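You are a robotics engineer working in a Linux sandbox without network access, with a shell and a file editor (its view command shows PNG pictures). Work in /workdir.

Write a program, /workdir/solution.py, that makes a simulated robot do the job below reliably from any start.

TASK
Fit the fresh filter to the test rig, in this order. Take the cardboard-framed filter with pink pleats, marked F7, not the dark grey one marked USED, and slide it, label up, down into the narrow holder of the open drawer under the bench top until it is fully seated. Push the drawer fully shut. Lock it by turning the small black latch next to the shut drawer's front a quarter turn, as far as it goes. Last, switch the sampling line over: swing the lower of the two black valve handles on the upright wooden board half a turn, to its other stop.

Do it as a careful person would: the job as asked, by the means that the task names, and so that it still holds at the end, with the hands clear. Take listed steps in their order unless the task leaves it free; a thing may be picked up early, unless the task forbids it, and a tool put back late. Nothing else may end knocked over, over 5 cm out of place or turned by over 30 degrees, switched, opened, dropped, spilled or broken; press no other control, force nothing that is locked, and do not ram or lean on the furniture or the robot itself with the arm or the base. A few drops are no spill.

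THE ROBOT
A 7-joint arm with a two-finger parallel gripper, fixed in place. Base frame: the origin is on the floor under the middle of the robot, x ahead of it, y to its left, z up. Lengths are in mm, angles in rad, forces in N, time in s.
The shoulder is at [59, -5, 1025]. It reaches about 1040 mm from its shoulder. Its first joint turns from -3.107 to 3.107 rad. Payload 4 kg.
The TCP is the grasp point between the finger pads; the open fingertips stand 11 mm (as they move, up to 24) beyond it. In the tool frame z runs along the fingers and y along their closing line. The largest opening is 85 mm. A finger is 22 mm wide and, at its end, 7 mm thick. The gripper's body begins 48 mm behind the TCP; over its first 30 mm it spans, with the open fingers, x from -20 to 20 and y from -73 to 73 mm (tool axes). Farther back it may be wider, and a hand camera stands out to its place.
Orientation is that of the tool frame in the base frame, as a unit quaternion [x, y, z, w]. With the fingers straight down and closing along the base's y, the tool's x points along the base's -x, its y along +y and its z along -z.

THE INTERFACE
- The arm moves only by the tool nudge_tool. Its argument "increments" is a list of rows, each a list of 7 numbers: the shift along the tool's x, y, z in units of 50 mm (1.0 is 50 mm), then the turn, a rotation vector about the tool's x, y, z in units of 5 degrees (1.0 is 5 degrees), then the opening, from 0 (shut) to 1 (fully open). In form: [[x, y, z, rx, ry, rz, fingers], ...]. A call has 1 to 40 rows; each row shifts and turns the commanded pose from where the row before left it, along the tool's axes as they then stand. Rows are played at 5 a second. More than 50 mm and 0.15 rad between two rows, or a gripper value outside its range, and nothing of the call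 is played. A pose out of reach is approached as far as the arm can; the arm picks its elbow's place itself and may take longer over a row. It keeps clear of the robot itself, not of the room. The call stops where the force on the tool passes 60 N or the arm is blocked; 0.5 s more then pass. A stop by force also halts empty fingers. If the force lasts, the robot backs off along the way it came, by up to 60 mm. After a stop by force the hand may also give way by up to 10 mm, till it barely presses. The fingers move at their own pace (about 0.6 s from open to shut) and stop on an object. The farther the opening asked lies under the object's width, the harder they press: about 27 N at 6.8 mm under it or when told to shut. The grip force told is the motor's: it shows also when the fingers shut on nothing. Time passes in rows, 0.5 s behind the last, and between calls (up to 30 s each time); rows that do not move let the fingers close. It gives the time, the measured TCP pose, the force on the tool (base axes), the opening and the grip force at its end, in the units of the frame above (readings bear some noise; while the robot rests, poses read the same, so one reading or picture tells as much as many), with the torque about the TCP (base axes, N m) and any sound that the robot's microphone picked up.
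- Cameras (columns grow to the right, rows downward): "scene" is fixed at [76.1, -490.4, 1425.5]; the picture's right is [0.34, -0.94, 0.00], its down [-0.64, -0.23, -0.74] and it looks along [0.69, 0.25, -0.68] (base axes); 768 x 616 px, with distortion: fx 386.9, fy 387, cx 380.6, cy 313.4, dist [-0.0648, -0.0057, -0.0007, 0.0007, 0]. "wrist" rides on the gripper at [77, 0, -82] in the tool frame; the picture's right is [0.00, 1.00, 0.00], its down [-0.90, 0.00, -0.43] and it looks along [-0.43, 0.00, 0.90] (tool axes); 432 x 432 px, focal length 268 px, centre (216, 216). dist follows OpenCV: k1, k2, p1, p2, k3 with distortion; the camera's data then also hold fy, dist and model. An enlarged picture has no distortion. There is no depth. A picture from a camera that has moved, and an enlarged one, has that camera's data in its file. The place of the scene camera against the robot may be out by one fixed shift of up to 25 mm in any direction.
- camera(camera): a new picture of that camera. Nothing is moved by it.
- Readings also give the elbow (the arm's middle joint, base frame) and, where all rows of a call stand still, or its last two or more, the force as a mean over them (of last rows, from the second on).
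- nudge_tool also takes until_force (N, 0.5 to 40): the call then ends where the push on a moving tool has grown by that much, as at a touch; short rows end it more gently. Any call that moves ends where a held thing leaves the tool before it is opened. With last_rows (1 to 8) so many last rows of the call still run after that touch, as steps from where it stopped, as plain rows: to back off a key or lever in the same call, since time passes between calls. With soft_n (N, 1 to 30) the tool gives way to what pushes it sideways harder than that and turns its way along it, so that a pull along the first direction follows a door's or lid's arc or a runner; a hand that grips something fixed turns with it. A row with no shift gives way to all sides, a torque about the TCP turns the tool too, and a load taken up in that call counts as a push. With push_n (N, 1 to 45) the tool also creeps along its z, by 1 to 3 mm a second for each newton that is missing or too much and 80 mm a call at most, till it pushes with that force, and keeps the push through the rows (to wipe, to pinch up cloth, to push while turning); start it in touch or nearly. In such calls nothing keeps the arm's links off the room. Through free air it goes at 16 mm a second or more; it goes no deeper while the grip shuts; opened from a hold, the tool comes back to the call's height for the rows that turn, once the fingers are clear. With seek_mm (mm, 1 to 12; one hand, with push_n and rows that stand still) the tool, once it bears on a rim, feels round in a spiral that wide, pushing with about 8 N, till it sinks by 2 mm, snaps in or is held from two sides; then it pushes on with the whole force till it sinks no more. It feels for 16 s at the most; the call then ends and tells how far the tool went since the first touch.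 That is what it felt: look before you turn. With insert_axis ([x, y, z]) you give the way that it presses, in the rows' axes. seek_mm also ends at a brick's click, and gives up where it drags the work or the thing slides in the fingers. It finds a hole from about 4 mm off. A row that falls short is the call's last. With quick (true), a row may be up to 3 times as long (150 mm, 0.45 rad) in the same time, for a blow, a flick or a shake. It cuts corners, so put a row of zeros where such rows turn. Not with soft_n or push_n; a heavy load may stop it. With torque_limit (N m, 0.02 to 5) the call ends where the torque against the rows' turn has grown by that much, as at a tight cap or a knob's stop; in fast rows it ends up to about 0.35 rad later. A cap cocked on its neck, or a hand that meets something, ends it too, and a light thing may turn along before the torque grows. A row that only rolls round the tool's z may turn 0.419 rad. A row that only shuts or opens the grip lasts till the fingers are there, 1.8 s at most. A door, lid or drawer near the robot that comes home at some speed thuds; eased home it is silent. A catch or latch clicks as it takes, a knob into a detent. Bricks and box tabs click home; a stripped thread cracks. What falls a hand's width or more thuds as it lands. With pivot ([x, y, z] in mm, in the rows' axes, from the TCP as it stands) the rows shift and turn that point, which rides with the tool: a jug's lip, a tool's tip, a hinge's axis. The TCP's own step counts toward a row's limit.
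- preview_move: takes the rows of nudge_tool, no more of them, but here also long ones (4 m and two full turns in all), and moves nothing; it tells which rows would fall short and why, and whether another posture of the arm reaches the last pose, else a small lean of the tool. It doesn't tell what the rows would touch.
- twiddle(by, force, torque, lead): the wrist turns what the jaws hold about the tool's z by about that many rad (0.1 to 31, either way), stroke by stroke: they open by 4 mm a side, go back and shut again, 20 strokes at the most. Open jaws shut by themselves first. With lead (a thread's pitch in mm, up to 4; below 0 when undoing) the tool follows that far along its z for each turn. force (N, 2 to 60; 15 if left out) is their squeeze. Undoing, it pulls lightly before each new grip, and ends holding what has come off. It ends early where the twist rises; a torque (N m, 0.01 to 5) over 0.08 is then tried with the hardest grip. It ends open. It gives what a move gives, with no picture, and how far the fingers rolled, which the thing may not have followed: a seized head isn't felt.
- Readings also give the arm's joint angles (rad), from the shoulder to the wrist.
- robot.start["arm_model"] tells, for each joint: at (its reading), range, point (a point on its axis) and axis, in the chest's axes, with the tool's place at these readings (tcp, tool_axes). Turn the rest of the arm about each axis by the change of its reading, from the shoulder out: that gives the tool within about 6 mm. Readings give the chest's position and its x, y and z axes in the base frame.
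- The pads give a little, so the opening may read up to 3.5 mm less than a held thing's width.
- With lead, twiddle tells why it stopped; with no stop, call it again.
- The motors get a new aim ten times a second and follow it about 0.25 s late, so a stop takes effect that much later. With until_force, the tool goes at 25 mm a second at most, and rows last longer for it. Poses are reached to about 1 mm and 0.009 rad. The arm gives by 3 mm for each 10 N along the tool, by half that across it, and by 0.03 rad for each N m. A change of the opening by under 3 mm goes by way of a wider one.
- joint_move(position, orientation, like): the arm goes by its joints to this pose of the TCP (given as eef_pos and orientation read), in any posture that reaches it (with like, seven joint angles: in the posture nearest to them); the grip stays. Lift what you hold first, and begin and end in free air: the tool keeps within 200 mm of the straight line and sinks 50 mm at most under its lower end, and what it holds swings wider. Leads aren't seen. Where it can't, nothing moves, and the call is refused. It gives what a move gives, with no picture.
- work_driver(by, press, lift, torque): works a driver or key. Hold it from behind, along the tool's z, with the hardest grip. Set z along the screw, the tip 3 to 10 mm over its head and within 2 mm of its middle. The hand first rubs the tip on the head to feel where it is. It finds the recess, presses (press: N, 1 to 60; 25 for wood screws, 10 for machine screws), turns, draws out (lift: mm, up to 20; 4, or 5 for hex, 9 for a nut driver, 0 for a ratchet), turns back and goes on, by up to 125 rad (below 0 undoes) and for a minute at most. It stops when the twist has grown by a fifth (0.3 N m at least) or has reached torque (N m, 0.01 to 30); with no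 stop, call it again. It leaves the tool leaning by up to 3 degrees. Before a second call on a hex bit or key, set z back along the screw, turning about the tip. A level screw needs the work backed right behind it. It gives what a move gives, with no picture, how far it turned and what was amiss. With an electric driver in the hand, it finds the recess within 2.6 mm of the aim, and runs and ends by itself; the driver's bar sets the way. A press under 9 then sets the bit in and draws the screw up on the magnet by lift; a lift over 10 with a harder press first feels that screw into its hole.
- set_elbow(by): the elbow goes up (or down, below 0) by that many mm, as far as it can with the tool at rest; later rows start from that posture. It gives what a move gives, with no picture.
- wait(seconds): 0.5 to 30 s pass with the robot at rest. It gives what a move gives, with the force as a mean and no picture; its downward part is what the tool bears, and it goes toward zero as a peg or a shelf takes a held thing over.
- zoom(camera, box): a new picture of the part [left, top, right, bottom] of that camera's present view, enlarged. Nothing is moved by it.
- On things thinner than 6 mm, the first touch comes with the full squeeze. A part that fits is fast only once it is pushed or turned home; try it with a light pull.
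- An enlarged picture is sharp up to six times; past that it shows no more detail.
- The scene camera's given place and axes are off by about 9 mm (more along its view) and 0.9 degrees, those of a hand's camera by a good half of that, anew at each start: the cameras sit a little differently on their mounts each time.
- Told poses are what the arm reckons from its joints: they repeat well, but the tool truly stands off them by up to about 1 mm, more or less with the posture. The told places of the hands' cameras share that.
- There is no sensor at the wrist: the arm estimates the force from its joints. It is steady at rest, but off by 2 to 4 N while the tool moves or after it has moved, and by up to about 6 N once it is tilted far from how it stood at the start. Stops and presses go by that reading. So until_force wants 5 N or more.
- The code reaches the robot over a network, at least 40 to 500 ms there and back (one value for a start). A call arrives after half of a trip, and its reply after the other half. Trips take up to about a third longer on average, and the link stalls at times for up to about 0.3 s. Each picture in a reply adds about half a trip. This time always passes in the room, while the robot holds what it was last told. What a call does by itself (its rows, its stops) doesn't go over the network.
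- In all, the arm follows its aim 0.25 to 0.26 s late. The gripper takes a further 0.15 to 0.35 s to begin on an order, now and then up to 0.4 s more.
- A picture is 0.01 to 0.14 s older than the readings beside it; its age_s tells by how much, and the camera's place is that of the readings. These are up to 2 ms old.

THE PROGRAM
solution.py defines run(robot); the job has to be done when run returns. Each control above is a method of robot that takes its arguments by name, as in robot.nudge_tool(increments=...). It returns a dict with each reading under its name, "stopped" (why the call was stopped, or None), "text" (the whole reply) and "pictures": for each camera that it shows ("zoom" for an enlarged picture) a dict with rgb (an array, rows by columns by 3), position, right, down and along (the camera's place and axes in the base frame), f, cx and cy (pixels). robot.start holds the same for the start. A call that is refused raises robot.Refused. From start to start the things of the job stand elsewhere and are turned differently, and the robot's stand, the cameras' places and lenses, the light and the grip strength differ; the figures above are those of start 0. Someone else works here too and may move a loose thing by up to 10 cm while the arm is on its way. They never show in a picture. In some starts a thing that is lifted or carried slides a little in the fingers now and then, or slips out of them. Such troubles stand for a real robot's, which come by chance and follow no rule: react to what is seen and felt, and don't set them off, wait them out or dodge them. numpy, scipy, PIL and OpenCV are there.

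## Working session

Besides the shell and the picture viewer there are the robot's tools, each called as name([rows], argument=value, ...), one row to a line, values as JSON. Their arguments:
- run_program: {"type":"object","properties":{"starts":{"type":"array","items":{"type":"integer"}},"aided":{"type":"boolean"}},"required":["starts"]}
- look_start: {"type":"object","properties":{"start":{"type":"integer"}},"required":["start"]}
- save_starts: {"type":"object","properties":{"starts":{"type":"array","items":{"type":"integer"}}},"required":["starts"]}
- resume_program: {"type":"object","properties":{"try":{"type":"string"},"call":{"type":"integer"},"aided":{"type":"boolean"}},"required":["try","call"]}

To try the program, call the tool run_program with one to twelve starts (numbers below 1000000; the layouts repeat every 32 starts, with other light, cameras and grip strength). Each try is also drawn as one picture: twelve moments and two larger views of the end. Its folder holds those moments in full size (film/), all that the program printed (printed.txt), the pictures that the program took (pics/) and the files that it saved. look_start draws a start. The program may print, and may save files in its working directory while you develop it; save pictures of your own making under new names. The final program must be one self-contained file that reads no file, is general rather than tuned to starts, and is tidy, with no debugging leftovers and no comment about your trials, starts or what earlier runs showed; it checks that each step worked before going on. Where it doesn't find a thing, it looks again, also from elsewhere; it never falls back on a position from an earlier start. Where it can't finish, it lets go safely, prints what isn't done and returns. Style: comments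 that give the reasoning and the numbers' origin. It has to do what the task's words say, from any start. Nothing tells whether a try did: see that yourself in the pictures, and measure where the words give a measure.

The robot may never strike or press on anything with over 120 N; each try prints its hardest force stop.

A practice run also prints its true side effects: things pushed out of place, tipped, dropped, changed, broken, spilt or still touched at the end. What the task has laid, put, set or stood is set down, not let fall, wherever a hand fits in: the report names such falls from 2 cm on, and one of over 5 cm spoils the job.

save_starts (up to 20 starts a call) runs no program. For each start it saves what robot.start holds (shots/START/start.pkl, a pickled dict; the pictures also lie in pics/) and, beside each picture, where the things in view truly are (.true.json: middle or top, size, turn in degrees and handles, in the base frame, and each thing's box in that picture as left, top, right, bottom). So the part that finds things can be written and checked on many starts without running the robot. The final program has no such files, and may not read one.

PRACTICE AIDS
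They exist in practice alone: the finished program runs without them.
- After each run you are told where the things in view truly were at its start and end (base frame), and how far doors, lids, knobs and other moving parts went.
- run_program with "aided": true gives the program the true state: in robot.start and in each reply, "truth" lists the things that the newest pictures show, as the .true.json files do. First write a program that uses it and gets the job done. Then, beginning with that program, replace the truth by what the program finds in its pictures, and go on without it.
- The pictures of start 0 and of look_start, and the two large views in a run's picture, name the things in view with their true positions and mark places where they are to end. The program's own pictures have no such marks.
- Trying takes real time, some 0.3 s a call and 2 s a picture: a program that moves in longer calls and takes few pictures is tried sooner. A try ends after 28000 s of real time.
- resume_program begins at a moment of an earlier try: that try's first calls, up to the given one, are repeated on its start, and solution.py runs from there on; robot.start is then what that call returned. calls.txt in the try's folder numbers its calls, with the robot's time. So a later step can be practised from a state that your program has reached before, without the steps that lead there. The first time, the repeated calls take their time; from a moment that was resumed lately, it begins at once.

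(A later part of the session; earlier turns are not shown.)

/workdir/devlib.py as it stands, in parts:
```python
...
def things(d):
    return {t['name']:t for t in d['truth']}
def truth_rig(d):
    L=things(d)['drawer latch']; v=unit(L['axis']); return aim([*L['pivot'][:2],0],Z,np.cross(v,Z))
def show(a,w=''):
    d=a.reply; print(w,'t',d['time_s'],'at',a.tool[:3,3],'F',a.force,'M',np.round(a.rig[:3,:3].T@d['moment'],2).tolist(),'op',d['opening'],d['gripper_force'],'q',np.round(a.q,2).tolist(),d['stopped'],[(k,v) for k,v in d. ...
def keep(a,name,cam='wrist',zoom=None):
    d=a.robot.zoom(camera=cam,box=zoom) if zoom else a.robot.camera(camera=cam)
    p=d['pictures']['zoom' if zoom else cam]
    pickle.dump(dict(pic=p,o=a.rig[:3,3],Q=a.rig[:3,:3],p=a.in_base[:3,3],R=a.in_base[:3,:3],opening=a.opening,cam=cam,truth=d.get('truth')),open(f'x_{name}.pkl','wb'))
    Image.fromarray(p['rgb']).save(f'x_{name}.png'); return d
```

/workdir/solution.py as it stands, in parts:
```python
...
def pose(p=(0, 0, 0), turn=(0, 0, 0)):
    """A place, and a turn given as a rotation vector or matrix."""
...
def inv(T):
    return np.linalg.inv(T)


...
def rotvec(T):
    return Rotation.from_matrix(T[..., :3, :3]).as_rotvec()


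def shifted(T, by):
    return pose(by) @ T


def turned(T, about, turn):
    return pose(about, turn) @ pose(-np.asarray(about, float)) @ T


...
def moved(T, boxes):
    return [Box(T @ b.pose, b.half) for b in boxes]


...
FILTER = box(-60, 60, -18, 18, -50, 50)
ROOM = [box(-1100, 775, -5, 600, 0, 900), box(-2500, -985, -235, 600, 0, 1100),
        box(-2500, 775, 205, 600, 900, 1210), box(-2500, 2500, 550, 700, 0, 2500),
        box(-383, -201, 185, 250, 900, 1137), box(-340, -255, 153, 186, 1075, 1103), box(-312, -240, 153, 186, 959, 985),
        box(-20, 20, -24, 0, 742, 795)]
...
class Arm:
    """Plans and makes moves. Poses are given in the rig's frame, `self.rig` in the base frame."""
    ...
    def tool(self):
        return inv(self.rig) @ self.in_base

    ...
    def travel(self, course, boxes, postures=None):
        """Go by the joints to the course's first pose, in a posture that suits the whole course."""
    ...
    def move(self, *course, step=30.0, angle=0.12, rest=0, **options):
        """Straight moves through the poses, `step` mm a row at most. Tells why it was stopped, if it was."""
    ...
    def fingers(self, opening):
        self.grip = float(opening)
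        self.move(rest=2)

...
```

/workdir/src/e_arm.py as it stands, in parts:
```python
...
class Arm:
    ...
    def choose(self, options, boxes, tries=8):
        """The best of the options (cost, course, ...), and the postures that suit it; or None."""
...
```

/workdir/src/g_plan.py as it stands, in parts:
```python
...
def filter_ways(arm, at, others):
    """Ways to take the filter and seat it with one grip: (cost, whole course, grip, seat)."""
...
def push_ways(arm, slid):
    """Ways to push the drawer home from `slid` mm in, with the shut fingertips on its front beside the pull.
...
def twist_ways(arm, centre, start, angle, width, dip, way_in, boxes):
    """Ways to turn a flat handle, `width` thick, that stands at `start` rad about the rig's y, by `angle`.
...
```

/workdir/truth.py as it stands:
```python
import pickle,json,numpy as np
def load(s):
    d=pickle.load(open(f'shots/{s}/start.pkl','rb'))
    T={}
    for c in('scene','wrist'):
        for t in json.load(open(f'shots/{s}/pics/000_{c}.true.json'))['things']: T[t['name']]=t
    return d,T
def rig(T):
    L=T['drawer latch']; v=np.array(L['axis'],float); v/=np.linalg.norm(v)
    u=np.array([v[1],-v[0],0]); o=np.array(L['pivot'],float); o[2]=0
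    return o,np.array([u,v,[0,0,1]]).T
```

```bash
cd /workdir && ls && wc -l src/* && cat src/a_geom.py src/b_rig.py src/c_kin.py
```

```text
ba0.py
ba1.pkl
ba1.py
dev.py
devlib.py
e1.py
e2.py
e3.py
hand1.py
k1.py
k2.py
kin0.py
lib0.py
mont.py
pics
runs
shots
solution.py
src
start0
t1.py
t2.py
t3.py
t4.py
tab.py
tri.py
truth.py
  121 src/a_geom.py
   37 src/b_rig.py
   54 src/c_kin.py
   97 src/d_vis.py
  188 src/e_arm.py
  117 src/g_plan.py
  614 total
import itertools
from collections import namedtuple

import cv2
import numpy as np
from scipy.ndimage import map_coordinates, maximum_filter
from scipy.spatial.transform import Rotation

X, Y, Z = np.eye(3)


class Trouble(Exception):
    """A step can't be done, or didn't work."""


# ---------------------------------------------------------------- geometry
# Poses are 4x4 matrices, lengths mm.

def unit(v):
    return np.asarray(v, float) / np.linalg.norm(v)


def pose(p=(0, 0, 0), turn=(0, 0, 0)):
    """A place, and a turn given as a rotation vector or matrix."""
    T = np.eye(4)
    turn = np.asarray(turn, float)
    T[:3, :3] = turn if turn.ndim == 2 else Rotation.from_rotvec(turn).as_matrix()
    T[:3, 3] = p
    return T


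def aim(p, z, x):
    """The pose at p with its z along z and its x as near as may be to x."""
    z = unit(z)
    x = unit(x - z * np.dot(x, z))
    return pose(p, np.column_stack([x, np.cross(z, x), z]))


def inv(T):
    return np.linalg.inv(T)


def apply(T, points):
    return np.asarray(points, float) @ T[:3, :3].T + T[:3, 3]


def rotvec(T):
    return Rotation.from_matrix(T[..., :3, :3]).as_rotvec()


def shifted(T, by):
    return pose(by) @ T


def turned(T, about, turn):
    return pose(about, turn) @ pose(-np.asarray(about, float)) @ T


def between(A, B, step, angle):
    """Evenly spaced poses on the straight way from A (left out) to B."""
    shift, turn = B[:3, 3] - A[:3, 3], rotvec(inv(A) @ B)
    n = int(np.ceil(max(np.linalg.norm(shift) / step, np.linalg.norm(turn) / angle, 1e-6)))
    return [shifted(A @ pose(turn=turn * k / n), shift * k / n) for k in range(1, n + 1)]


def filled(course, step, angle):
    return [course[0]] + [T for A, B in zip(course, course[1:]) for T in between(A, B, step, angle)]


Box = namedtuple("Box", "pose half")


def box(x0, x1, y0, y1, z0, z1):
    low, high = np.array([x0, y0, z0], float), np.array([x1, y1, z1], float)
    return Box(pose((low + high) / 2), (high - low) / 2)


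def moved(T, boxes):
    return [Box(T @ b.pose, b.half) for b in boxes]


def distance_to(boxes, points):
    """Signed distance from each point to the nearest box."""
    best = np.full(points.shape[:-1], np.inf)
    for b in boxes:
        d = np.abs(apply(inv(b.pose), points)) - b.half
        best = np.minimum(best, np.linalg.norm(np.maximum(d, 0), axis=-1) + np.minimum(d.max(-1), 0))
    return best


def beads(a, b, radius, spacing=None):
    """Spheres (x, y, z, radius) strung from a to b."""
    n = int(np.ceil(np.linalg.norm(np.subtract(b, a)) / (spacing or radius))) + 1
    return [(*p, radius) for p in np.linspace(a, b, n)]


def hand_spheres(opening):
    """The hand in the tool frame, as measured in enlarged pictures of it."""
    out = beads((0, 0, -100), (0, 0, -250), 39, 25)          # body and wrist
    out += beads((0, -25, -85), (0, 25, -85), 20, 50)        # palm
    out += [(78, 0, -92, 20), (50, 0, -103, 11)]             # camera and its bracket
    out += beads((57, -30, -143), (57, 30, -143), 20)        # housing behind the camera
    for y in (-5, 5):
        out += beads((-39, y, -102), (-39, y, -84), 15, 18)  # box on the far side
    # Each finger is a four-bar linkage whose 57 mm inner link swings as it shuts.
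    swing = np.arcsin((opening / 2 - 6.7) / 57.1)
    drive = 0.678 - swing
    joint = np.array([opening / 2 + 6.5, -81 + 57.1 * np.cos(swing)])
    heel = joint + (19, -7)
    knuckle = np.array([30.6, -87]) + 31.7 * np.array([np.cos(drive - 0.12), np.sin(drive - 0.12)])
    links = [(joint, joint + (0, 41), 5), ((13.2, -81), joint, 13), (joint, heel, 7),
             (heel, knuckle, 7), ((45, -85), knuckle, 3)]
    for (a, b, x), sx, sy in itertools.product(links, (-1, 1), (-1, 1)):
        out += beads((sx * x, sy * a[0], a[1]), (sx * x, sy * b[0], b[1]), 7, 11)
    return np.array(out)


def fingertip(opening):
    """How far the fingertips stand beyond the TCP: 11 mm open, 23 to 24 shut."""
    return np.sqrt(57.1 ** 2 - (opening / 2 - 6.7) ** 2) - 33.5


# ---------------------------------------------------------------- the rig
# The rig is one rigid piece of furniture. Its frame: origin on the floor under the latch's
# pivot, x to the right along the bench, y into the bench, z up. The sizes of its parts were
# measured from pictures; where it stands before the robot is found anew each time.

BENCH_TOP = 900.0
BENCH = [box(-310, 787, -2.8, 14.4, 820.7, 899.3), box(-1005, -310, -2.8, 14.4, 820.7, 899.3),  # aprons
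         box(-307, -223.7, -2.5, 14.4, 0, 820.7), box(-399, -307, -2.5, 14.4, 0, 820.7),        # legs
         box(693, 787, -1, 12, 0, 820.7), box(-223.7, 693, -1.4, 11, 0, 99.6),                  # leg, sill
         box(-1005, 787, 14.4, 556, 880, 900)]                                                  # top
BOARD = box(-381.5, -203.5, 191.5, 192.5, 900, 1134.7)
# The drawer, pulled right out.
TRAVEL = 390.0
FRONT = box(-120.5, -22.3, -387, -377.5, 682, 816)
PULL = box(-81, -71, -429, -387, 709, 789)
HOLDER = [box(-98.8, -33.3, -377.5, 120, 687, 694.3),                                             # tray
          box(-98.8, -88.2, -180, -53.5, 694.3, 708.1), box(-44.1, -33.4, -180, -53.5, 694.3, 708.1),  # rails
          box(-99, -33.1, -53.5, -45.3, 694.3, 736.5), box(-98.8, -33.4, -188.1, -180, 694.3, 736.3),  # ends
          box(-80.6, -51.5, -197, -180, 694.3, 794), box(-99, -33.4, -201.1, -198.2, 694.3, 794.3)]    # post, plate
# A filter's frame: origin in its middle, x along it, y through the pleats, z to the label.
FILTER = box(-60, 60, -18, 18, -50, 50)
SEAT = pose((-66.1, -116.8, 745), Z * np.pi / 2)
# Latch (unlocked) and lower valve (handle to the right): both turn about the rig's y.
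LATCH = np.array([0, -14, 750.0])
LATCH_PARTS = [box(-17.6, 17.6, -24, -4, 745.5, 754.5), box(-8, 8, -2, -0.5, 750, 793)]  # knob, tongue
VALVE = np.array([-288, 166, 972.0])
VALVE_HANDLE = box(-308, -241, 159, 173, 962, 982)
# What the arm keeps clear of: the bench, the counter to its left, the apparatus at the back,
# the wall, the board and its upper valve.
ROOM = [box(-1100, 790, -3, 600, 815, 900), box(-1100, -223, -3, 600, 0, 815), box(-223, 790, 15, 600, 0, 815),
        box(-2500, -985, -235, 600, 0, 1100), box(-2500, 790, 215, 600, 900, 1210),
        box(-2500, 2500, 550, 700, 0, 2500), box(-382, -203, 191, 250, 900, 1137), box(-333, -256, 158, 191, 1077, 1101)]
CONTROLS = [box(-20, 20, -24, 15, 742, 795), box(-308, -241, 159, 191, 960, 984)]
DRAWER = HOLDER + [FRONT, PULL]
# The robot's own stand and mast, in the base frame.
STAND = [box(-100, 160, -140, 230, 0, 745), box(-95, -10, 100, 205, 740, 1450), box(-95, 80, 40, 210, 1440, 1640)]

# ---------------------------------------------------------------- the arm's model

class Model:
    """The arm's kinematics in the base frame, for many postures (rows of q) at once."""

    def __init__(self, start):
        m = start["arm_model"]
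        chest = pose(start["chest position"], np.array(start["chest axes"]).T)
        self.zero = np.array(m["at"])
        self.low, self.high = np.array(m["range"]).T
        self.points = apply(chest, m["point"])
        self.axes = np.array([unit(chest[:3, :3] @ a) for a in m["axis"]])
        self.tool = chest @ pose(m["tcp"], Rotation.from_matrix(np.array(m["tool_axes"]).T).as_matrix())

    def forward(self, q):
        """The tool's poses, and a point and the axis of each joint."""
        T = np.tile(np.eye(4), (len(q), 1, 1))
        points, axes = [], []
        for i, (p, a) in enumerate(zip(self.points, self.axes)):
            points.append(T[:, :3, :3] @ p + T[:, :3, 3])
            axes.append(T[:, :3, :3] @ a)
            K = np.cross(np.eye(3), a)
            by = (q[:, i] - self.zero[i])[:, None, None]
            step = np.tile(np.eye(4), (len(q), 1, 1))
            step[:, :3, :3] += np.sin(by) * K + (1 - np.cos(by)) * (K @ K)
            step[:, :3, 3] = p - step[:, :3, :3] @ p
            T = T @ step
        return T @ self.tool, np.stack(points, 1), np.stack(axes, 1)

    def solve(self, goal, q, rounds):
        """Least-motion steps towards the goal, which is also how the robot plays rows.
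        Gives the postures and which of them got there."""
        for k in range(rounds + 1):
            T, points, axes = self.forward(q)
            # 300 mm weigh as much as a radian: about the lever from the wrist to the TCP.
            miss = np.hstack([(goal[:3, 3] - T[:, :3, 3]) / 300, rotvec(goal @ inv(T))])
            there = np.linalg.norm(miss, axis=1) < 2e-3
            if there.all() or k == rounds:
                return q, there
            Jt = np.concatenate([np.cross(axes, T[:, None, :3, 3] - points) / 300, axes], 2)
            dq = (Jt @ np.linalg.solve(Jt.transpose(0, 2, 1) @ Jt + 1e-3 * np.eye(6), miss[..., None]))[..., 0]
            q = np.clip(q + dq / np.maximum(1, np.abs(dq).max(1, keepdims=True) / 0.5), self.low, self.high)

    def links(self, q):
        """Centres of spheres (radius LINK) along the upper arm, forearm and wrist."""
        T, points, _ = self.forward(q)
        ends = [points[:, 1], points[:, 3], points[:, 5], (T @ [0, 0, -260, 1])[:, :3]]
        runs = [np.linspace(a, b, n, axis=1)[:, 1:] for a, b, n in zip(ends, ends[1:], (10, 8, 2))]
        return T, np.concatenate(runs, 1)


LINK = 52
```

```bash
cd /workdir && cat src/d_vis.py src/e_arm.py
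```

```text
# ---------------------------------------------------------------- pictures

class View:
    """A picture without distortion, and its camera's told pose in the base frame."""

    def __init__(self, picture, on_hand, blockers):
        self.K = np.array([[picture["f"], 0, picture["cx"]],
                           [0, picture.get("fy", picture["f"]), picture["cy"]], [0, 0, 1]])
        rgb = np.ascontiguousarray(picture["rgb"], np.uint8)
        usable = np.full(rgb.shape[:2], 255, np.uint8)
        if picture.get("dist") is not None:
            rgb, usable = (cv2.undistort(a, self.K, np.array(picture["dist"], float)) for a in (rgb, usable))
        axes = np.column_stack([picture["right"], picture["down"], picture["along"]])
        self.told = pose(picture["position"], Rotation.from_matrix(axes).as_matrix())
        self.on_hand = on_hand
        self.rgb = rgb.astype(np.float32)
        # Blank out the robot's own parts (spheres), so that their outlines match nothing.
        centres = apply(inv(self.told), blockers[:, :3])
        for c, radius in zip(centres, blockers[:, 3]):
            if c[2] > radius + 5:
                ring = c + radius * BALL
                cv2.fillConvexPoly(usable, cv2.convexHull(self.pixels(ring).astype(np.int32)), 0)
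        self.usable = cv2.erode(usable, np.ones((5, 5), np.uint8), borderValue=0) == 255
        # The root evens out contrast between the lit bench top and the shade under it.
        smooth = cv2.GaussianBlur(16 * np.sqrt(self.rgb), (0, 0), 0.8)
        self.gx, self.gy = (cv2.Sobel(smooth, cv2.CV_32F, *d, scale=1 / 8) for d in ((1, 0), (0, 1)))

    def pixels(self, points):
        """Pixels of points given in the camera's frame (pixel centres at whole numbers)."""
        return (points @ self.K.T)[..., :2] / np.maximum(points[..., 2:], 1e-3) - 0.5

    def sees(self, px):
        h, w = self.usable.shape
        col, row = np.rint(np.clip(px, -1, 9999)).astype(int).T
        return (self.usable[row.clip(0, h - 1), col.clip(0, w - 1)] & (col >= 0) & (col < w) & (row >= 0) & (row < h)).T


BALL = np.array([unit(d) for d in itertools.product((-1, 0, 1), repeat=3) if any(d)])


def sample(image, px):
    flat = px.reshape(-1, 2)
    out = np.stack([map_coordinates(image[..., c], flat.T[::-1], order=1, mode="nearest") for c in range(3)], -1)
    return out.reshape(*px.shape[:-1], 3)


def box_edges(boxes, spacing):
    """Points along all edges of the boxes, and the edge's direction at each."""
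    points, directions = [], []
    for b, k, s, t in itertools.product(boxes, range(3), (-1, 1), (-1, 1)):
        n = max(1, int(round(2 * b.half[k] / spacing)))
        local = np.zeros((n, 3))
        local[:, k], local[:, k - 1], local[:, k - 2] = (2 * np.arange(n) + 1) / n - 1, s, t
        points.append(apply(b.pose, local * b.half))
        directions.append(np.tile(b.pose[:3, k], (n, 1)))
    return np.vstack(points), np.vstack(directions)


def unhidden(points, eye, boxes):
    """Which points can be seen from the eye. The boxes are shrunk so as not to hide their own near edges."""
    free = np.ones(len(points), bool)
    for b in boxes:
        to_box = inv(b.pose)
        start = apply(to_box, eye)
        ray = apply(to_box, points) - start + 1e-9
        t0, t1 = (0.4 - b.half - start) / ray, (b.half - 0.4 - start) / ray
        enter, leave = np.minimum(t0, t1).max(1), np.maximum(t0, t1).min(1)
        free &= (enter > leave) | (enter > 1) | (leave < 0)
    return free


def project_edges(view, camera, points, directions):
    """Pixels and unit normals in the picture of edge points, and which lie in it."""
    local = apply(inv(camera), points)
    px = view.pixels(local)
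    along = view.pixels(local + directions @ camera[:3, :3]) - px
    normal = along[..., ::-1] * (-1, 1) / (np.linalg.norm(along, axis=-1, keepdims=True) + 1e-9)
    return px, normal, (local[..., 2] > 30) & view.sees(px)


def find_edges(view, px, normal, reach):
    """How far along its normal the picture's edge lies from each pixel, and whether there is one."""
    offsets = np.arange(-reach - 1, reach + 1.1, 0.5)
    tangent = normal[:, ::-1] * (1, -1)
    grid = (px[:, None, None] + offsets[:, None, None] * normal[:, None, None]
            + np.array([-1.5, 0, 1.5])[:, None] * tangent[:, None, None])
    gx, gy = sample(view.gx, grid).mean(2), sample(view.gy, grid).mean(2)
    across, along = (np.sqrt(((gx * d[:, None, :1] + gy * d[:, None, 1:]) ** 2).mean(2)) for d in (normal, tangent))
    before, at, after = across[:, :-2], across[:, 1:-1], across[:, 2:]
    # An edge: a peak of the slope, above the grain, that runs within 27 degrees of the model's.
    peak = (at >= before) & (at > after) & (at > 1.5) & (at > 2 * along[:, 1:-1])
    merit = peak * np.sqrt(at) * np.exp(-(offsets[1:-1] / reach) ** 2)
    pick = np.arange(len(px)), merit.argmax(1)
    fine = 0.25 * (before[pick] - after[pick]) / np.minimum(before[pick] - 2 * at[pick] + after[pick], -1e-6)
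    return offsets[1:-1][pick[1]] + fine, peak[pick]


# ---------------------------------------------------------------- moving

class Arm:
    """Plans and makes moves. Poses are given in the rig's frame, `self.rig` in the base frame."""

    def __init__(self, robot):
        self.robot = robot
        self.model = Model(robot.start)
        self.rig = np.eye(4)
        self.random = np.random.default_rng(0)
        self.grip = 85.0  # the opening last asked for
        self.note(robot.start)

    def note(self, reply):
        self.reply = reply
        self.q = np.array(reply["joint angles"])
        self.in_base = pose(reply["eef_pos"], Rotation.from_quat(reply["orientation"]).as_matrix())
        self.opening = reply["opening"]
        return reply

    @property
    def tool(self):
        return inv(self.rig) @ self.in_base

    @property
    def force(self):
        return self.rig[:3, :3].T @ self.reply["contact_force"]

    def clearance(self, q, boxes, hand=None):
        """The least gap of each posture's links (and hand) to the boxes and to the robot itself."""
        T, links = self.model.links(q)
        boxes = moved(self.rig, boxes) + STAND
        gap = distance_to(boxes, links).min(1) - LINK
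        # The hand as two balls against the upper arm and the column under the shoulder.
        balls = (T @ np.array([[0, 0, -10, 1], [15, 0, -110, 1]]).T)[:, :3].transpose(0, 2, 1)
        column = np.broadcast_to(self.model.points[0] + np.outer([-100, 0, 100], Z), (len(q), 3, 3))
        own = np.concatenate([links[:, :7], column], 1)
        gap = np.minimum(gap, np.linalg.norm(balls[:, :, None] - own[:, None], axis=-1).min((1, 2)) - LINK - 85)
        return gap if hand is None else np.minimum(gap, hand_gap(T, hand, boxes))

    def postures(self, course, boxes, seeds=None):
        """Postures from which the tool can follow the course of poses, best first, with their costs."""
        model = self.model
        if seeds is None:
            # Around the present posture and anywhere, but with the upper arm leaning forward.
            low = np.where(np.arange(7) == 1, -0.3, model.low)
            seeds = np.vstack([self.q, self.q + self.random.normal(0, 0.5, (23, 7)),
                               self.random.uniform(low, model.high, (120, 7))])
        q, there = model.solve(self.rig @ course[0], seeds, 40)
        q = first = q[there]
        cost = np.abs(q - self.q).max(1) + 0.3 * np.abs(q - self.q).sum(1)
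        worst = np.zeros(len(q))
        for T in filled(course, 40, 0.2):
            if not len(q):
                break
            before = q
            q, there = model.solve(self.rig @ T, q, 6)
            slack = np.minimum(q - model.low, model.high - q).min(1)
            gap = self.clearance(q, boxes)
            # Shun joint stops, a stretched elbow or straight wrist (joints race there), and near things.
            worst = np.maximum(worst, 25 * np.maximum(0.3 - slack, 0) + 10 * np.maximum(0.5 - q[:, 3], 0)
                               + 10 * np.maximum(0.3 - np.abs(q[:, 5]), 0) + 0.1 * np.maximum(60 - gap, 0))
            keep = there & (slack > 0.06) & (gap > 15) & (np.abs(q - before).max(1) < 0.6)
            q, first, cost, worst = q[keep], first[keep], cost[keep], worst[keep]
        order = np.argsort(cost + worst)
        return (cost + worst)[order], first[order]

    def within_reach(self, course):
        """A quick test: the wrist, 310 mm behind the TCP, stays 265 to 728 mm from the shoulder."""
        wrists = (self.rig @ np.array(course) @ [0, 0, -310, 1])[:, :3]
        spans = np.linalg.norm(wrists - self.model.points[1], axis=1)
        return 265 < spans.min() and spans.max() < 728

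    def choose(self, options, boxes, tries=8):
        """The best of the options (cost, course, ...), and the postures that suit it; or None."""
        best, lowest = None, np.inf
        for option in sorted(options, key=lambda option: option[0]):
            if option[0] + 1.5 > lowest or (best and tries <= 0):
                break
            tries -= 1
            costs, postures = self.postures(option[1], boxes)
            if len(costs) and option[0] + costs[0] < lowest:
                best, lowest = (option, postures), option[0] + costs[0]
        return best

    def route(self, goal, boxes):
        """Postures on a free way to the goal: straight if possible, else by two random trees."""
        hand = hand_spheres(self.opening)
        need = min(30, self.clearance(np.array([self.q, goal]), boxes, hand).min() - 3)

        def free(a, b):
            steps = np.linspace(a, b, int(np.abs(b - a).sum() / 0.06) + 2)
            return self.clearance(steps, boxes, hand).min() > need

        trees = [[[self.q]], [[goal]]]  # each node is the chain of postures from its root
        way = [self.q, goal] if free(self.q, goal) else None
        for k in range(3000):
            if way:
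                break
            grow, other = trees[k % 2], trees[1 - k % 2]
            target = self.q + (goal - self.q) * self.random.uniform(size=7) + self.random.normal(0, 0.3 + k / 600, 7)
            target = np.clip(target, self.model.low + 0.15, self.model.high - 0.15)
            chain = min(grow, key=lambda c: np.linalg.norm(c[-1] - target))
            new = chain[-1] + (target - chain[-1]) * min(1, 0.7 / np.linalg.norm(target - chain[-1]))
            if free(chain[-1], new):
                grow.append(chain + [new])
                meet = min(other, key=lambda c: np.linalg.norm(c[-1] - new))
                if free(new, meet[-1]):
                    way = (chain + [new] + meet[::-1])[::-1 if k % 2 else 1]
        if not way:
            return None
        short, at = [way[0]], 0
        while at < len(way) - 1:
            at = next(k for k in range(len(way) - 1, at, -1) if k == at + 1 or free(way[at], way[k]))
            short.append(way[at])
        return short

    def hops(self, a, b):
        """Split a joint move until the tool's way is nearly straight: then the robot takes it as it is."""
        p = self.model.forward(np.linspace(a, b, 9))[0][:, :3, 3]
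        bulge = np.linalg.norm(p - np.linspace(p[0], p[-1], 9), axis=1).max()
        if bulge < 50 and p[:, 2].min() > p[[0, -1], 2].min() - 25:
            return [b]
        return self.hops(a, (a + b) / 2) + self.hops((a + b) / 2, b)

    def travel(self, course, boxes, postures=None):
        """Go by the joints to the course's first pose, in a posture that suits the whole course."""
        if postures is None:
            postures = self.postures(course, boxes)[1]
        way = next(filter(None, (self.route(q, boxes) for q in postures[:3])), None)
        if way is None:
            raise Trouble("there is no free way for the arm")
        stops = [q for a, b in zip(way, way[1:]) for q in self.hops(a, b)]
        for q in stops:
            T = self.rig @ course[0] if q is stops[-1] else self.model.forward(q[None])[0][0]
            self.note(self.robot.joint_move(position=T[:3, 3].tolist(), like=q.tolist(),
                                            orientation=Rotation.from_matrix(T[:3, :3]).as_quat().tolist()))
            if self.reply["stopped"]:
                raise Trouble("the arm was stopped on its way: " + self.reply["stopped"])

    def move(self, *course, step=30.0, angle=0.12, rest=0, **options):
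        """Straight moves through the poses, `step` mm a row at most. Tells why it was stopped, if it was."""
        rows, at = [], self.tool
        for goal in course:
            for T in between(at, goal, step, angle):
                by = inv(at) @ T
                rows.append([*(by[:3, 3] / 50), *(rotvec(by) / np.radians(5)), self.grip / 85])
                at = T
        rows += [[0] * 6 + [self.grip / 85]] * rest
        for k in range(0, len(rows), 40):
            self.note(self.robot.nudge_tool(increments=np.array(rows[k:k + 40], float).tolist(), **options))
            if self.reply["stopped"]:
                return self.reply["stopped"]
        return None

    def fingers(self, opening):
        self.grip = float(opening)
        self.move(rest=2)

    def look(self, camera="wrist", zoom=None, reply=None):
        if reply is None:
            reply = self.robot.zoom(camera=camera, box=zoom) if zoom else self.robot.camera(camera=camera)
        hand = hand_spheres(self.opening)
        parts = np.column_stack([apply(self.in_base, hand[:, :3]), hand[:, 3]])
        if camera == "wrist":
            parts = parts[hand[:, 0] < 30]
        else:
            links = self.model.links(self.q[None])[1][0]
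            parts = np.vstack([parts, np.column_stack([links, np.full(len(links), LINK)])])
        return View(reply["pictures"]["zoom" if zoom else camera], camera == "wrist", parts)


def hand_gap(poses, spheres, boxes):
    """The least gap to the boxes of the spheres, carried by the tool, at each of its poses."""
    poses = np.asarray(poses)
    centres = spheres[:, :3] @ poses[:, :3, :3].transpose(0, 2, 1) + poses[:, None, :3, 3]
    return (distance_to(boxes, centres) - spheres[:, 3]).min(1)


EYE = pose((77, 0, -82), np.array([[0, 1, 0], [-0.9029, 0, -0.4299], [-0.4299, 0, 0.9029]]).T)


def looking(eye, target, up):
    """The tool's pose that puts the wrist camera at the eye, aimed at the target."""
    along = np.subtract(target, eye)
    return aim(eye, along, np.cross(along, up)) @ inv(EYE)
```

```bash
cd /workdir && cat src/g_plan.py dev.py devlib.py t4.py mont.py
```

```text
# ---------------------------------------------------------------- ways to do the steps
# Each function lists the ways that keep the hand clear, as (cost, course of tool poses, ...).

STRADDLE = 52.0  # opening round the 36 mm filter: 8 mm to spare a side
FILTER_SPHERES = np.array([(x, y, z, 9) for x in np.linspace(-51, 51, 9) for y in (-9, 9) for z in (-41, -14, 14, 41)])


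def crowding(gap):
    """The cost of passing things closely."""
    return 0.3 * max(0.0, 16 - gap)


def grips():
    """Tool poses in the filter's frame, with costs. Only its 36 mm side fits the fingers, so the
    freedom is where along the top they take it, and how far they slant in the filter's plane."""
    for slant, along, facing in itertools.product(range(-75, 76, 15), range(-45, 46, 15), (1, -1)):
        back = np.array([np.sin(np.radians(slant)), 0, np.cos(np.radians(slant))])
        if slant * along >= 0:
            yield abs(slant) / 15 + (along / 22) ** 2, aim((along, 0, 34), -back, facing * X)


def insertion(grip, seat):
    """Tool poses that bring the filter down: over the post, beside it (12 mm off), over the end walls, home."""
    return [shifted(seat, by) @ grip for by in ((0, 12, 175), (0, 12, 55), (0, 0, 52), (0, 0, 0))]


def swing(A, B, long_way):
    """Upright poses of the filter from A to B (both left out), turning either way round."""
    angle = rotvec(inv(A) @ B)[2]
    angle -= long_way * np.copysign(2 * np.pi, angle)
    return [shifted(A @ pose(turn=Z * angle * k), (B - A)[:3, 3] * k) for k in (0.25, 0.5, 0.75)], abs(angle)


def pickups(arm, at, others, cost, grip):
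    """Ways to take the filter standing at `at`: ready, astride, shut, lifted. Where the hand can't stand
    in the filter's plane, the far finger first tips it a little; it would only topple at 20 degrees."""
    hand = hand_spheres(STRADDLE)
    for lean in np.radians((0, 8, -8, 14, -14)):
        tipped = at @ turned(np.eye(4), (0, -18 * np.sign(lean), -50), X * lean)
        shut = tipped @ grip
        astride = pose((at @ grip)[:3, 3], shut[:3, :3])
        course = [astride @ pose((0, 0, -90)), astride, shut, shifted(shut, 20 * Z)]
        if arm.within_reach(course):
            gap = hand_gap(filled(course, 15, 1), hand, ROOM + CONTROLS + others).min()
            if gap > 4:
                yield cost + 14 * abs(lean) + crowding(gap), course


def carries(arm, lifted, grip, goal, others):
    """Ways from the lifted filter to the filter's pose `goal`, which is clear of the bench's things:
    straight out to the bench's edge, low or else over the other filter, and turning only there."""
    held = lifted @ inv(grip)
    load = np.vstack([hand_spheres(36), np.column_stack([apply(inv(grip), FILTER_SPHERES[:, :3]), FILTER_SPHERES[:, 3]])])
    upright = aim(held[:3, 3], Z, held[:3, 0])
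    for rise, aside, long_way in itertools.product((0, 110), (0, 60, -60), (0, 1)):
        out = shifted(upright, (aside, -40 - upright[1, 3], rise))
        above = shifted(goal, (out - goal)[2, 3] * Z)
        turn, angle = swing(out, above, long_way)
        course = [T @ grip for T in [shifted(held, rise * Z), out, *turn, above]]
        if angle < 4.5 and arm.within_reach(course):
            gap = hand_gap(filled([lifted] + course, 15, 0.15), load, ROOM + CONTROLS + others).min()
            if gap > 3:
                yield rise / 60 + abs(aside) / 60 + 0.3 * angle + crowding(gap), course


def filter_ways(arm, at, others):
    """Ways to take the filter and seat it with one grip: (cost, whole course, grip, seat)."""
    hand, ways = hand_spheres(STRADDLE), []
    for cost, grip in grips():
        taken = sorted(pickups(arm, at, others, cost, grip), key=lambda way: way[0])[:2]
        for seat in (SEAT, SEAT @ pose(turn=Z * np.pi)) if taken else ():
            down = insertion(grip, seat)
            gap = hand_gap(filled(down, 15, 1), hand, ROOM + DRAWER + others).min()
            if gap > 6 and arm.within_reach(down):
                ways += [(c + crowding(gap), course, grip, seat) for c, course in taken]
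    return [(cost + more, course + carry + insertion(grip, seat), grip, seat)
            for cost, course, grip, seat in sorted(ways, key=lambda way: way[0])[:24]
            for more, carry in sorted(carries(arm, course[-1], grip, seat, others), key=lambda way: way[0])[:2]]


def push_ways(arm, slid):
    """Ways to push the drawer home from `slid` mm in, with the shut fingertips on its front beside the pull.
    The hand may start steep, when the front is close to the robot, and flatten towards the apron."""
    hand = hand_spheres(0)
    tips = np.array([(x, y, fingertip(0)) for x in (-10, 10) for y in (-7, 7)])
    ways = []
    for first, last, yaw, side in itertools.product((30, 45, 60, 75), (30, 45), (0, 20, -20, 40), (1, -1)):
        poses = []
        for k in np.linspace(0, 1, 5):
            pitch = np.radians(first + k * (last - first))
            T = pose(turn=-Z * np.radians(yaw)) @ aim((0, 0, 0), (0, np.cos(pitch), -np.sin(pitch)), side * Z)
            ends = apply(T, tips)
            leading = ends[ends[:, 1] > ends[:, 1].max() - 0.1].mean(0)
            poses.append(shifted(T, (-103 if yaw > 0 else -46, -387 + slid + k * (TRAVEL - slid), 800) - leading))
        course = [shifted(poses[0], (0, -25, 60)), shifted(poses[0], -25 * Y), *poses, shifted(poses[-1], -90 * Y)]
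        gap = min(hand_gap(course, hand, ROOM + CONTROLS).min(),
                  hand_gap([poses[0], shifted(poses[-1], (slid - TRAVEL) * Y)], hand, moved(pose(slid * Y), [PULL])).min())
        if first >= last and gap > 4 and arm.within_reach(course):
            ways.append(((first - last) / 20 + abs(yaw) / 20 + crowding(gap + 4), course))
    return ways


def twist_ways(arm, centre, start, angle, width, dip, way_in, boxes):
    """Ways to turn a flat handle, `width` thick, that stands at `start` rad about the rig's y, by `angle`.
    The fingers pinch it on its axis, pointing `dip` rad down; the hand may slant in the plane of the pads."""
    hand, ways = hand_spheres(width + 14), []
    for side, slant in itertools.product((1, -1), (0, 12, -12, 24, -24)):
        # The fingertips reach 7 mm past the handle's middle.
        T = aim(centre, Y, side * X) @ pose(turn=Y * np.radians(slant)) @ pose((0, 0, 7 - fingertip(width)))
        arc = [turned(turned(T, centre, Y * (start + k * angle)), centre, -X * dip) for k in np.linspace(0, 1, 13)]
        course = [shifted(arc[0], by) for by in way_in] + arc + [shifted(arc[-1], by) for by in way_in[::-1]]
        gap = hand_gap(filled(course, 20, 0.3), hand, boxes).min()
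        if gap > 4 and arm.within_reach(course):
            ways.append((abs(slant) / 6 + crowding(gap), course))
    return ways

import pickle,glob,sys,time
for f in sorted(glob.glob('/workdir/src/[a-g]_*.py')): exec(compile(open(f).read(),f,'exec'))
from truth import load,rig as _rig
np.set_printoptions(precision=2,suppress=True,linewidth=200)
def true_rig(T):
    o,R=_rig(T); return pose(o,R)
def draw(view,camera,boxes,occl=None,scale=2,col=(0,255,0),im=None,spacing=2):
    if im is None: im=cv2.resize((255*(view.rgb/255)**0.7).astype('u1'),None,fx=scale,fy=scale,interpolation=cv2.INTER_CUBIC)
    P,D=box_edges(boxes,spacing); px,n,ok=project_edges(view,camera,P,D)
    ok&=unhidden(P,camera[:3,3],boxes if occl is None else occl)
    p=((px[ok]+.5)*scale).astype(int); im[p[:,1].clip(0,im.shape[0]-1),p[:,0].clip(0,im.shape[1]-1)]=col
    return im
def save(ims,cols,name='pics/m.png'):
    h=max(i.shape[0] for i in ims);w=max(i.shape[1] for i in ims)
    M=np.zeros((h*((len(ims)+cols-1)//cols),w*cols,3),'u1')
    for k,i in enumerate(ims): M[(k//cols)*h:(k//cols)*h+i.shape[0],(k%cols)*w:(k%cols)*w+i.shape[1]]=i
    cv2.imwrite('/workdir/'+name,M[...,::-1])
import pickle
from PIL import Image
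np.set_printoptions(precision=1,suppress=True,linewidth=200)
def things(d):
    return {t['name']:t for t in d['truth']}
def truth_rig(d):
    L=things(d)['drawer latch']; v=unit(L['axis']); return aim([*L['pivot'][:2],0],Z,np.cross(v,Z))
def show(a,w=''):
    d=a.reply; print(w,'t',d['time_s'],'at',a.tool[:3,3],'F',a.force,'M',np.round(a.rig[:3,:3].T@d['moment'],2).tolist(),'op',d['opening'],d['gripper_force'],'q',np.round(a.q,2).tolist(),d['stopped'],[(k,v) for k,v in d.items() if 'sound' in k or 'heard' in k])
def keep(a,name,cam='wrist',zoom=None):
    d=a.robot.zoom(camera=cam,box=zoom) if zoom else a.robot.camera(camera=cam)
    p=d['pictures']['zoom' if zoom else cam]
    pickle.dump(dict(pic=p,o=a.rig[:3,3],Q=a.rig[:3,:3],p=a.in_base[:3,3],R=a.in_base[:3,:3],opening=a.opening,cam=cam,truth=d.get('truth')),open(f'x_{name}.pkl','wb'))
    Image.fromarray(p['rgb']).save(f'x_{name}.png'); return d
exec(open('dev.py').read())
def setup(s):
    d,T=load(s); a=Arm(type('R',(),{'start':d})); a.rig=true_rig(T)
    F=T['fine filter']; at=inv(a.rig)@pose(F['centre'],Z*np.radians(F['yaw']+90))
    return a,at
if __name__=='__main__':
  for s in range(32):
    a,at=setup(s); t=time.time()
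    others=moved(pose((max(-85,at[0,3]+180),87,950),Z*np.pi/2),[FILTER])
    B=ROOM+CONTROLS+DRAWER+others
    w=filter_ways(a,at,others); t1=time.time()-t; c=a.choose(w,B)
    if c: (cost,course,grip,seat),Q=c; txt=f'cost {cost:.1f} slant {np.degrees(np.arctan2(-grip[0,2],-grip[2,2])):.0f} along {grip[0,3]:.0f} lean {np.degrees(np.arcsin(course[1][2,1])):.0f} camv {course[-1][1,0]:.1f}'
    else: txt='NONE'
    o=[]
    for w2,BB in((push_ways(a,0),ROOM+CONTROLS),(twist_ways(a,LATCH,0,-np.pi/2,10,0,[(0,-75,0),(0,-35,0)],ROOM),ROOM),(twist_ways(a,VALVE,0,np.pi,20,0.08,[(0,-36,70),(0,-30,0)],ROOM+others),ROOM+others)):
        c=a.choose(w2,BB); o.append((len(w2),c and round(float(c[0][0]),1)))
    print(s,len(w),txt,o,f'{t1:.1f} {time.time()-t:.1f}')
import sys
from PIL import Image
def mont(out,files,cols,size=None):
    ims=[Image.open(f).convert('RGB') for f in files]
    if size: ims=[i.resize((size,int(size*i.height/i.width)),Image.LANCZOS) for i in ims]
    w=max(i.width for i in ims);h=max(i.height for i in ims)
    M=Image.new('RGB',(w*cols,h*((len(ims)+cols-1)//cols)))
    for k,i in enumerate(ims): M.paste(i,((k%cols)*w,(k//cols)*h))
    M.save(out)
if __name__=='__main__': mont('pics/m.png',sys.argv[3:],int(sys.argv[1]),int(sys.argv[2]))
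```

```bash
cd /workdir && cat truth.py e3.py; python3 - <<'E'
from truth import *
d,T=load(0)
for k,v in T.items(): print(k,v)
print([k for k in d]); print(d['text'][:1500])
E
```

```text
import pickle,json,numpy as np
def load(s):
    d=pickle.load(open(f'shots/{s}/start.pkl','rb'))
    T={}
    for c in('scene','wrist'):
        for t in json.load(open(f'shots/{s}/pics/000_{c}.true.json'))['things']: T[t['name']]=t
    return d,T
def rig(T):
    L=T['drawer latch']; v=np.array(L['axis'],float); v/=np.linalg.norm(v)
    u=np.array([v[1],-v[0],0]); o=np.array(L['pivot'],float); o[2]=0
    return o,np.array([u,v,[0,0,1]]).T
def run(robot):
    a=Arm(robot); a.rig=truth_rig(robot.start); show(a)
    B=ROOM+DRAWER_HULL+[box(-480,400,-5,200,900,1000)]
    V=dict(a=((-66,-330,1100),(-66,-200,720),-Y),b=((-66,-200,1020),(-66,-117,720),-Y),c=((-66,-150,1150),(-66,-117,720),X),c2=((-66,-200,1100),(-66,-117,720),-X),
      d=((-200,-260,1000),(-66,-117,720),Z),e=((-66,-300,1050),(-66,-100,750),Z),f=((-230,-380,1000),(-66,-400,750),Z),g=((-40,-230,930),(-20,-10,760),Z),
      h=((30,-200,850),(0,-10,750),Z),i=((-288,-200,1200),(-200,100,950),Z),j=((-288,-40,1130),(-288,170,990),Z),k=((-450,0,1130),(-288,170,990),Z),l=((-150,0,1150),(-288,170,990),Z),
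      m=((-288,60,1230),(-288,170,990),-Y),n=((-150,-20,1300),(-150,100,950),-Y))
    for n,(c,t,up) in V.items():
        T=looking(c,t,up)
        g=hand_gap([T],hand_spheres(85),B)[0]
        if g<12: print(n,'hand gap',g); continue
        try: a.travel([T],B)
        except (Trouble,robot.Refused) as e: print(n,e); continue
        show(a,n); keep(a,n); keep(a,n+'_z',zoom=[116,116,316,316])
fine filter {'name': 'fine filter', 'centre': [692.0, 302.0, 950.0], 'size': [36.0, 120.0, 100.0], 'yaw': -12.0, 'tilt': 0, 'foot_top_z': [900.0, 1000.0]}
filter drawer {'name': 'filter drawer', 'centre': [541.0, 48.0, 717.0], 'handles': [[388.0, -93.0, 750.0]], 'moves': 'slides', 'axis': [-0.71, -0.71, 0.0], 'now': 390.0, 'shut_open': [0.0, 390.0], 'box': [257, 98, 418, 276]}
drawer latch {'name': 'drawer latch', 'centre': [733.0, 145.0, 755.0], 'handles': [[729.0, 141.0, 750.0]], 'moves': 'turns', 'axis': [0.71, 0.71, 0.0], 'pivot': [741.0, 153.0, 750.0], 'now': 90.0, 'shut_open': [0.0, 90.0], 'box': [366, 272, 391, 300]}
lower sample valve {'name': 'lower sample valve', 'centre': [665.0, 471.0, 972.0], 'handles': [[667.0, 461.0, 972.0]], 'moves': 'turns', 'axis': [0.71, 0.71, 0.0], 'pivot': [669.0, 488.0, 972.0], 'now': -90.0, 'shut_open': [-90.0, 90.0]}
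['stopped', 'text', 'time_s', 'eef_pos', 'orientation', 'contact_force', 'moment', 'opening', 'gripper_force', 'joint angles', 'elbow', 'chest position', 'chest axes', 'pictures', 'arm_model']
time_s: 0.0
eef_pos: [434.3, -182.3, 1112.5]
orientation: [-0.001, 1.0, 0.0, 0.0]
contact_force: [0.0, 0.0, 0.0]
moment: [0.0, 0.0, 0.0]
opening: 85.0
gripper_force: 0.1
joint angles: [-0.103, 0.253, 0.483, 1.372, -0.117, 1.545, -2.564]
elbow: [167.2, -17.0, 1431.1]
chest position: [-0.1, -0.0, 1024.9]
chest axes: [[1.0, 0.0004, 0.0], [-0.0004, 1.0, 0.0], [0.0, 0.0, 1.0]]
```

View /workdir/start0/pics/000_scene.png

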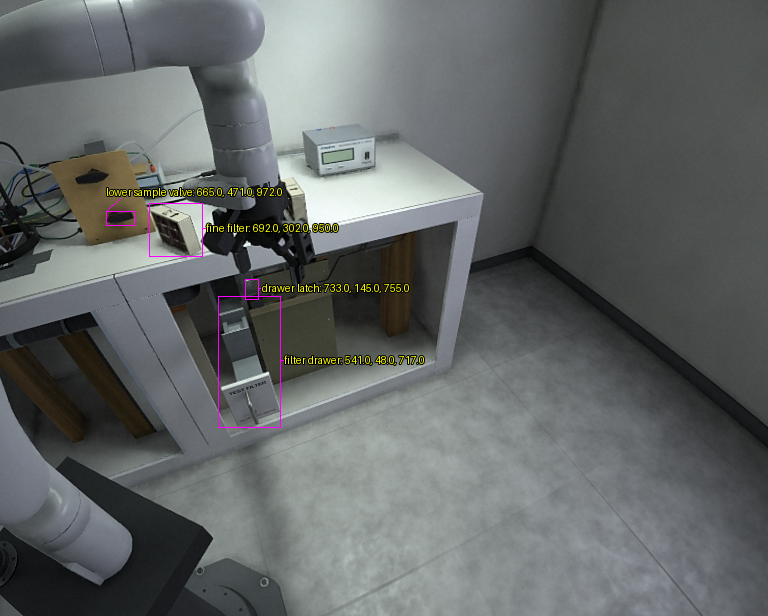

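```bash
cd /workdir && cat > e4.py <<'E'
def run(robot):
    a=Arm(robot); a.rig=truth_rig(robot.start); show(a)
    th=things(robot.start); print(list(th))
    F=th['fine filter']; at=inv(a.rig)@pose(F['centre'],Z*np.radians(F['yaw']+90))
    others=[]
    if 'clogged filter' in th:
        F=th['clogged filter']; others=moved(inv(a.rig)@pose(F['centre'],Z*np.radians(F['yaw']+90)),[FILTER])
    else: others=moved(pose((max(-85,at[0,3]+180),87,950),Z*np.pi/2),[FILTER])
    B=ROOM+CONTROLS+DRAWER+others
    (cost,course,grip,seat),Q=a.choose(filter_ways(a,at,others),B)
    print('grip',grip)
    a.fingers(STRADDLE); show(a,'straddle')
    a.travel(course,B+moved(at,[FILTER]),Q); show(a,'ready'); keep(a,'ready')
    a.move(course[1],course[2],step=20); show(a,'astride'); keep(a,'astride')
    a.fingers(0); show(a,'shut'); print(a.reply['text'])
    a.move(course[3],step=10); show(a,'lift'); keep(a,'lift')
    a.move(*course[4:-3]); show(a,'above'); keep(a,'above')
    a.move(*course[-3:-1],step=20); show(a,'over'); keep(a,'over'); keep(a,'over_s','scene')
    a.move(shifted(course[-1],-6*Z),step=5,until_force=8); show(a,'down'); print(a.reply['text']); keep(a,'down')
    print('expected',course[-1][:3,3])
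    a.fingers(STRADDLE); show(a,'open')
    a.move(shifted(a.tool,(0,0,60)),shifted(a.tool,(0,0,120)),step=20); show(a,'up'); print(things(keep(a,'up')))
    B=ROOM+CONTROLS+others
    (cost,course),Q=a.choose(push_ways(a,0),B)
    a.fingers(0)
    a.travel(course,B+DRAWER+moved(SEAT,[FILTER]),Q); show(a,'push0'); keep(a,'push0')
    a.move(course[1],step=20)
    a.move(shifted(course[2],10*Y),step=5); show(a,'touch')
    for T in course[3:6]:
        a.move(T,step=12); show(a,'pushing')
    a.move(shifted(course[6],-20*Y),step=12); show(a,'pushing')
    a.move(shifted(course[6],12*Y),step=4,until_force=15); show(a,'home'); print(a.reply['text']); print('expected',course[6][:3,3])
    print(things(keep(a,'home')))
    a.move(course[7]); print(things(keep(a,'back')))
    shut=moved(pose(TRAVEL*Y),[FRONT,PULL])
    for name,c,ang,w,dip,way,boxes in (('latch',LATCH,-np.pi/2,10,0,[(0,-75,0),(0,-35,0)],ROOM+shut),('valve',VALVE,np.pi,20,0.08,[(0,-36,70),(0,-30,0)],ROOM+others)):
        (cost,course),Q=a.choose(twist_ways(a,c,0,ang,w,dip,way,boxes),boxes)
        a.fingers(w+14)
        a.travel(course,B+shut,Q); show(a,name); keep(a,name+'0')
        a.move(course[1],step=20); keep(a,name+'1')
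        a.move(course[2],step=8); show(a,'on'); keep(a,name+'2')
        a.fingers(0); show(a,'gripped')
        for T in course[3:14:2]:
            a.move(T); show(a,'turn')
        print(things(keep(a,name+'3')))
        a.move(turned(course[14],c,Y*0.15*np.sign(ang)),angle=0.03,torque_limit=0.6); show(a,'stop'); print(a.reply['text'])
        print('angle',np.degrees(rotvec(a.tool@inv(course[2]))))
        a.fingers(w+14); show(a,'let go')
        a.move(shifted(a.tool,-30*Y),step=10); print(things(keep(a,name+'4')))
        a.move(course[-1]); keep(a,name+'5')
E
cat src/[a-g]_*.py devlib.py e4.py > solution.py
```

```text
(no output)
```

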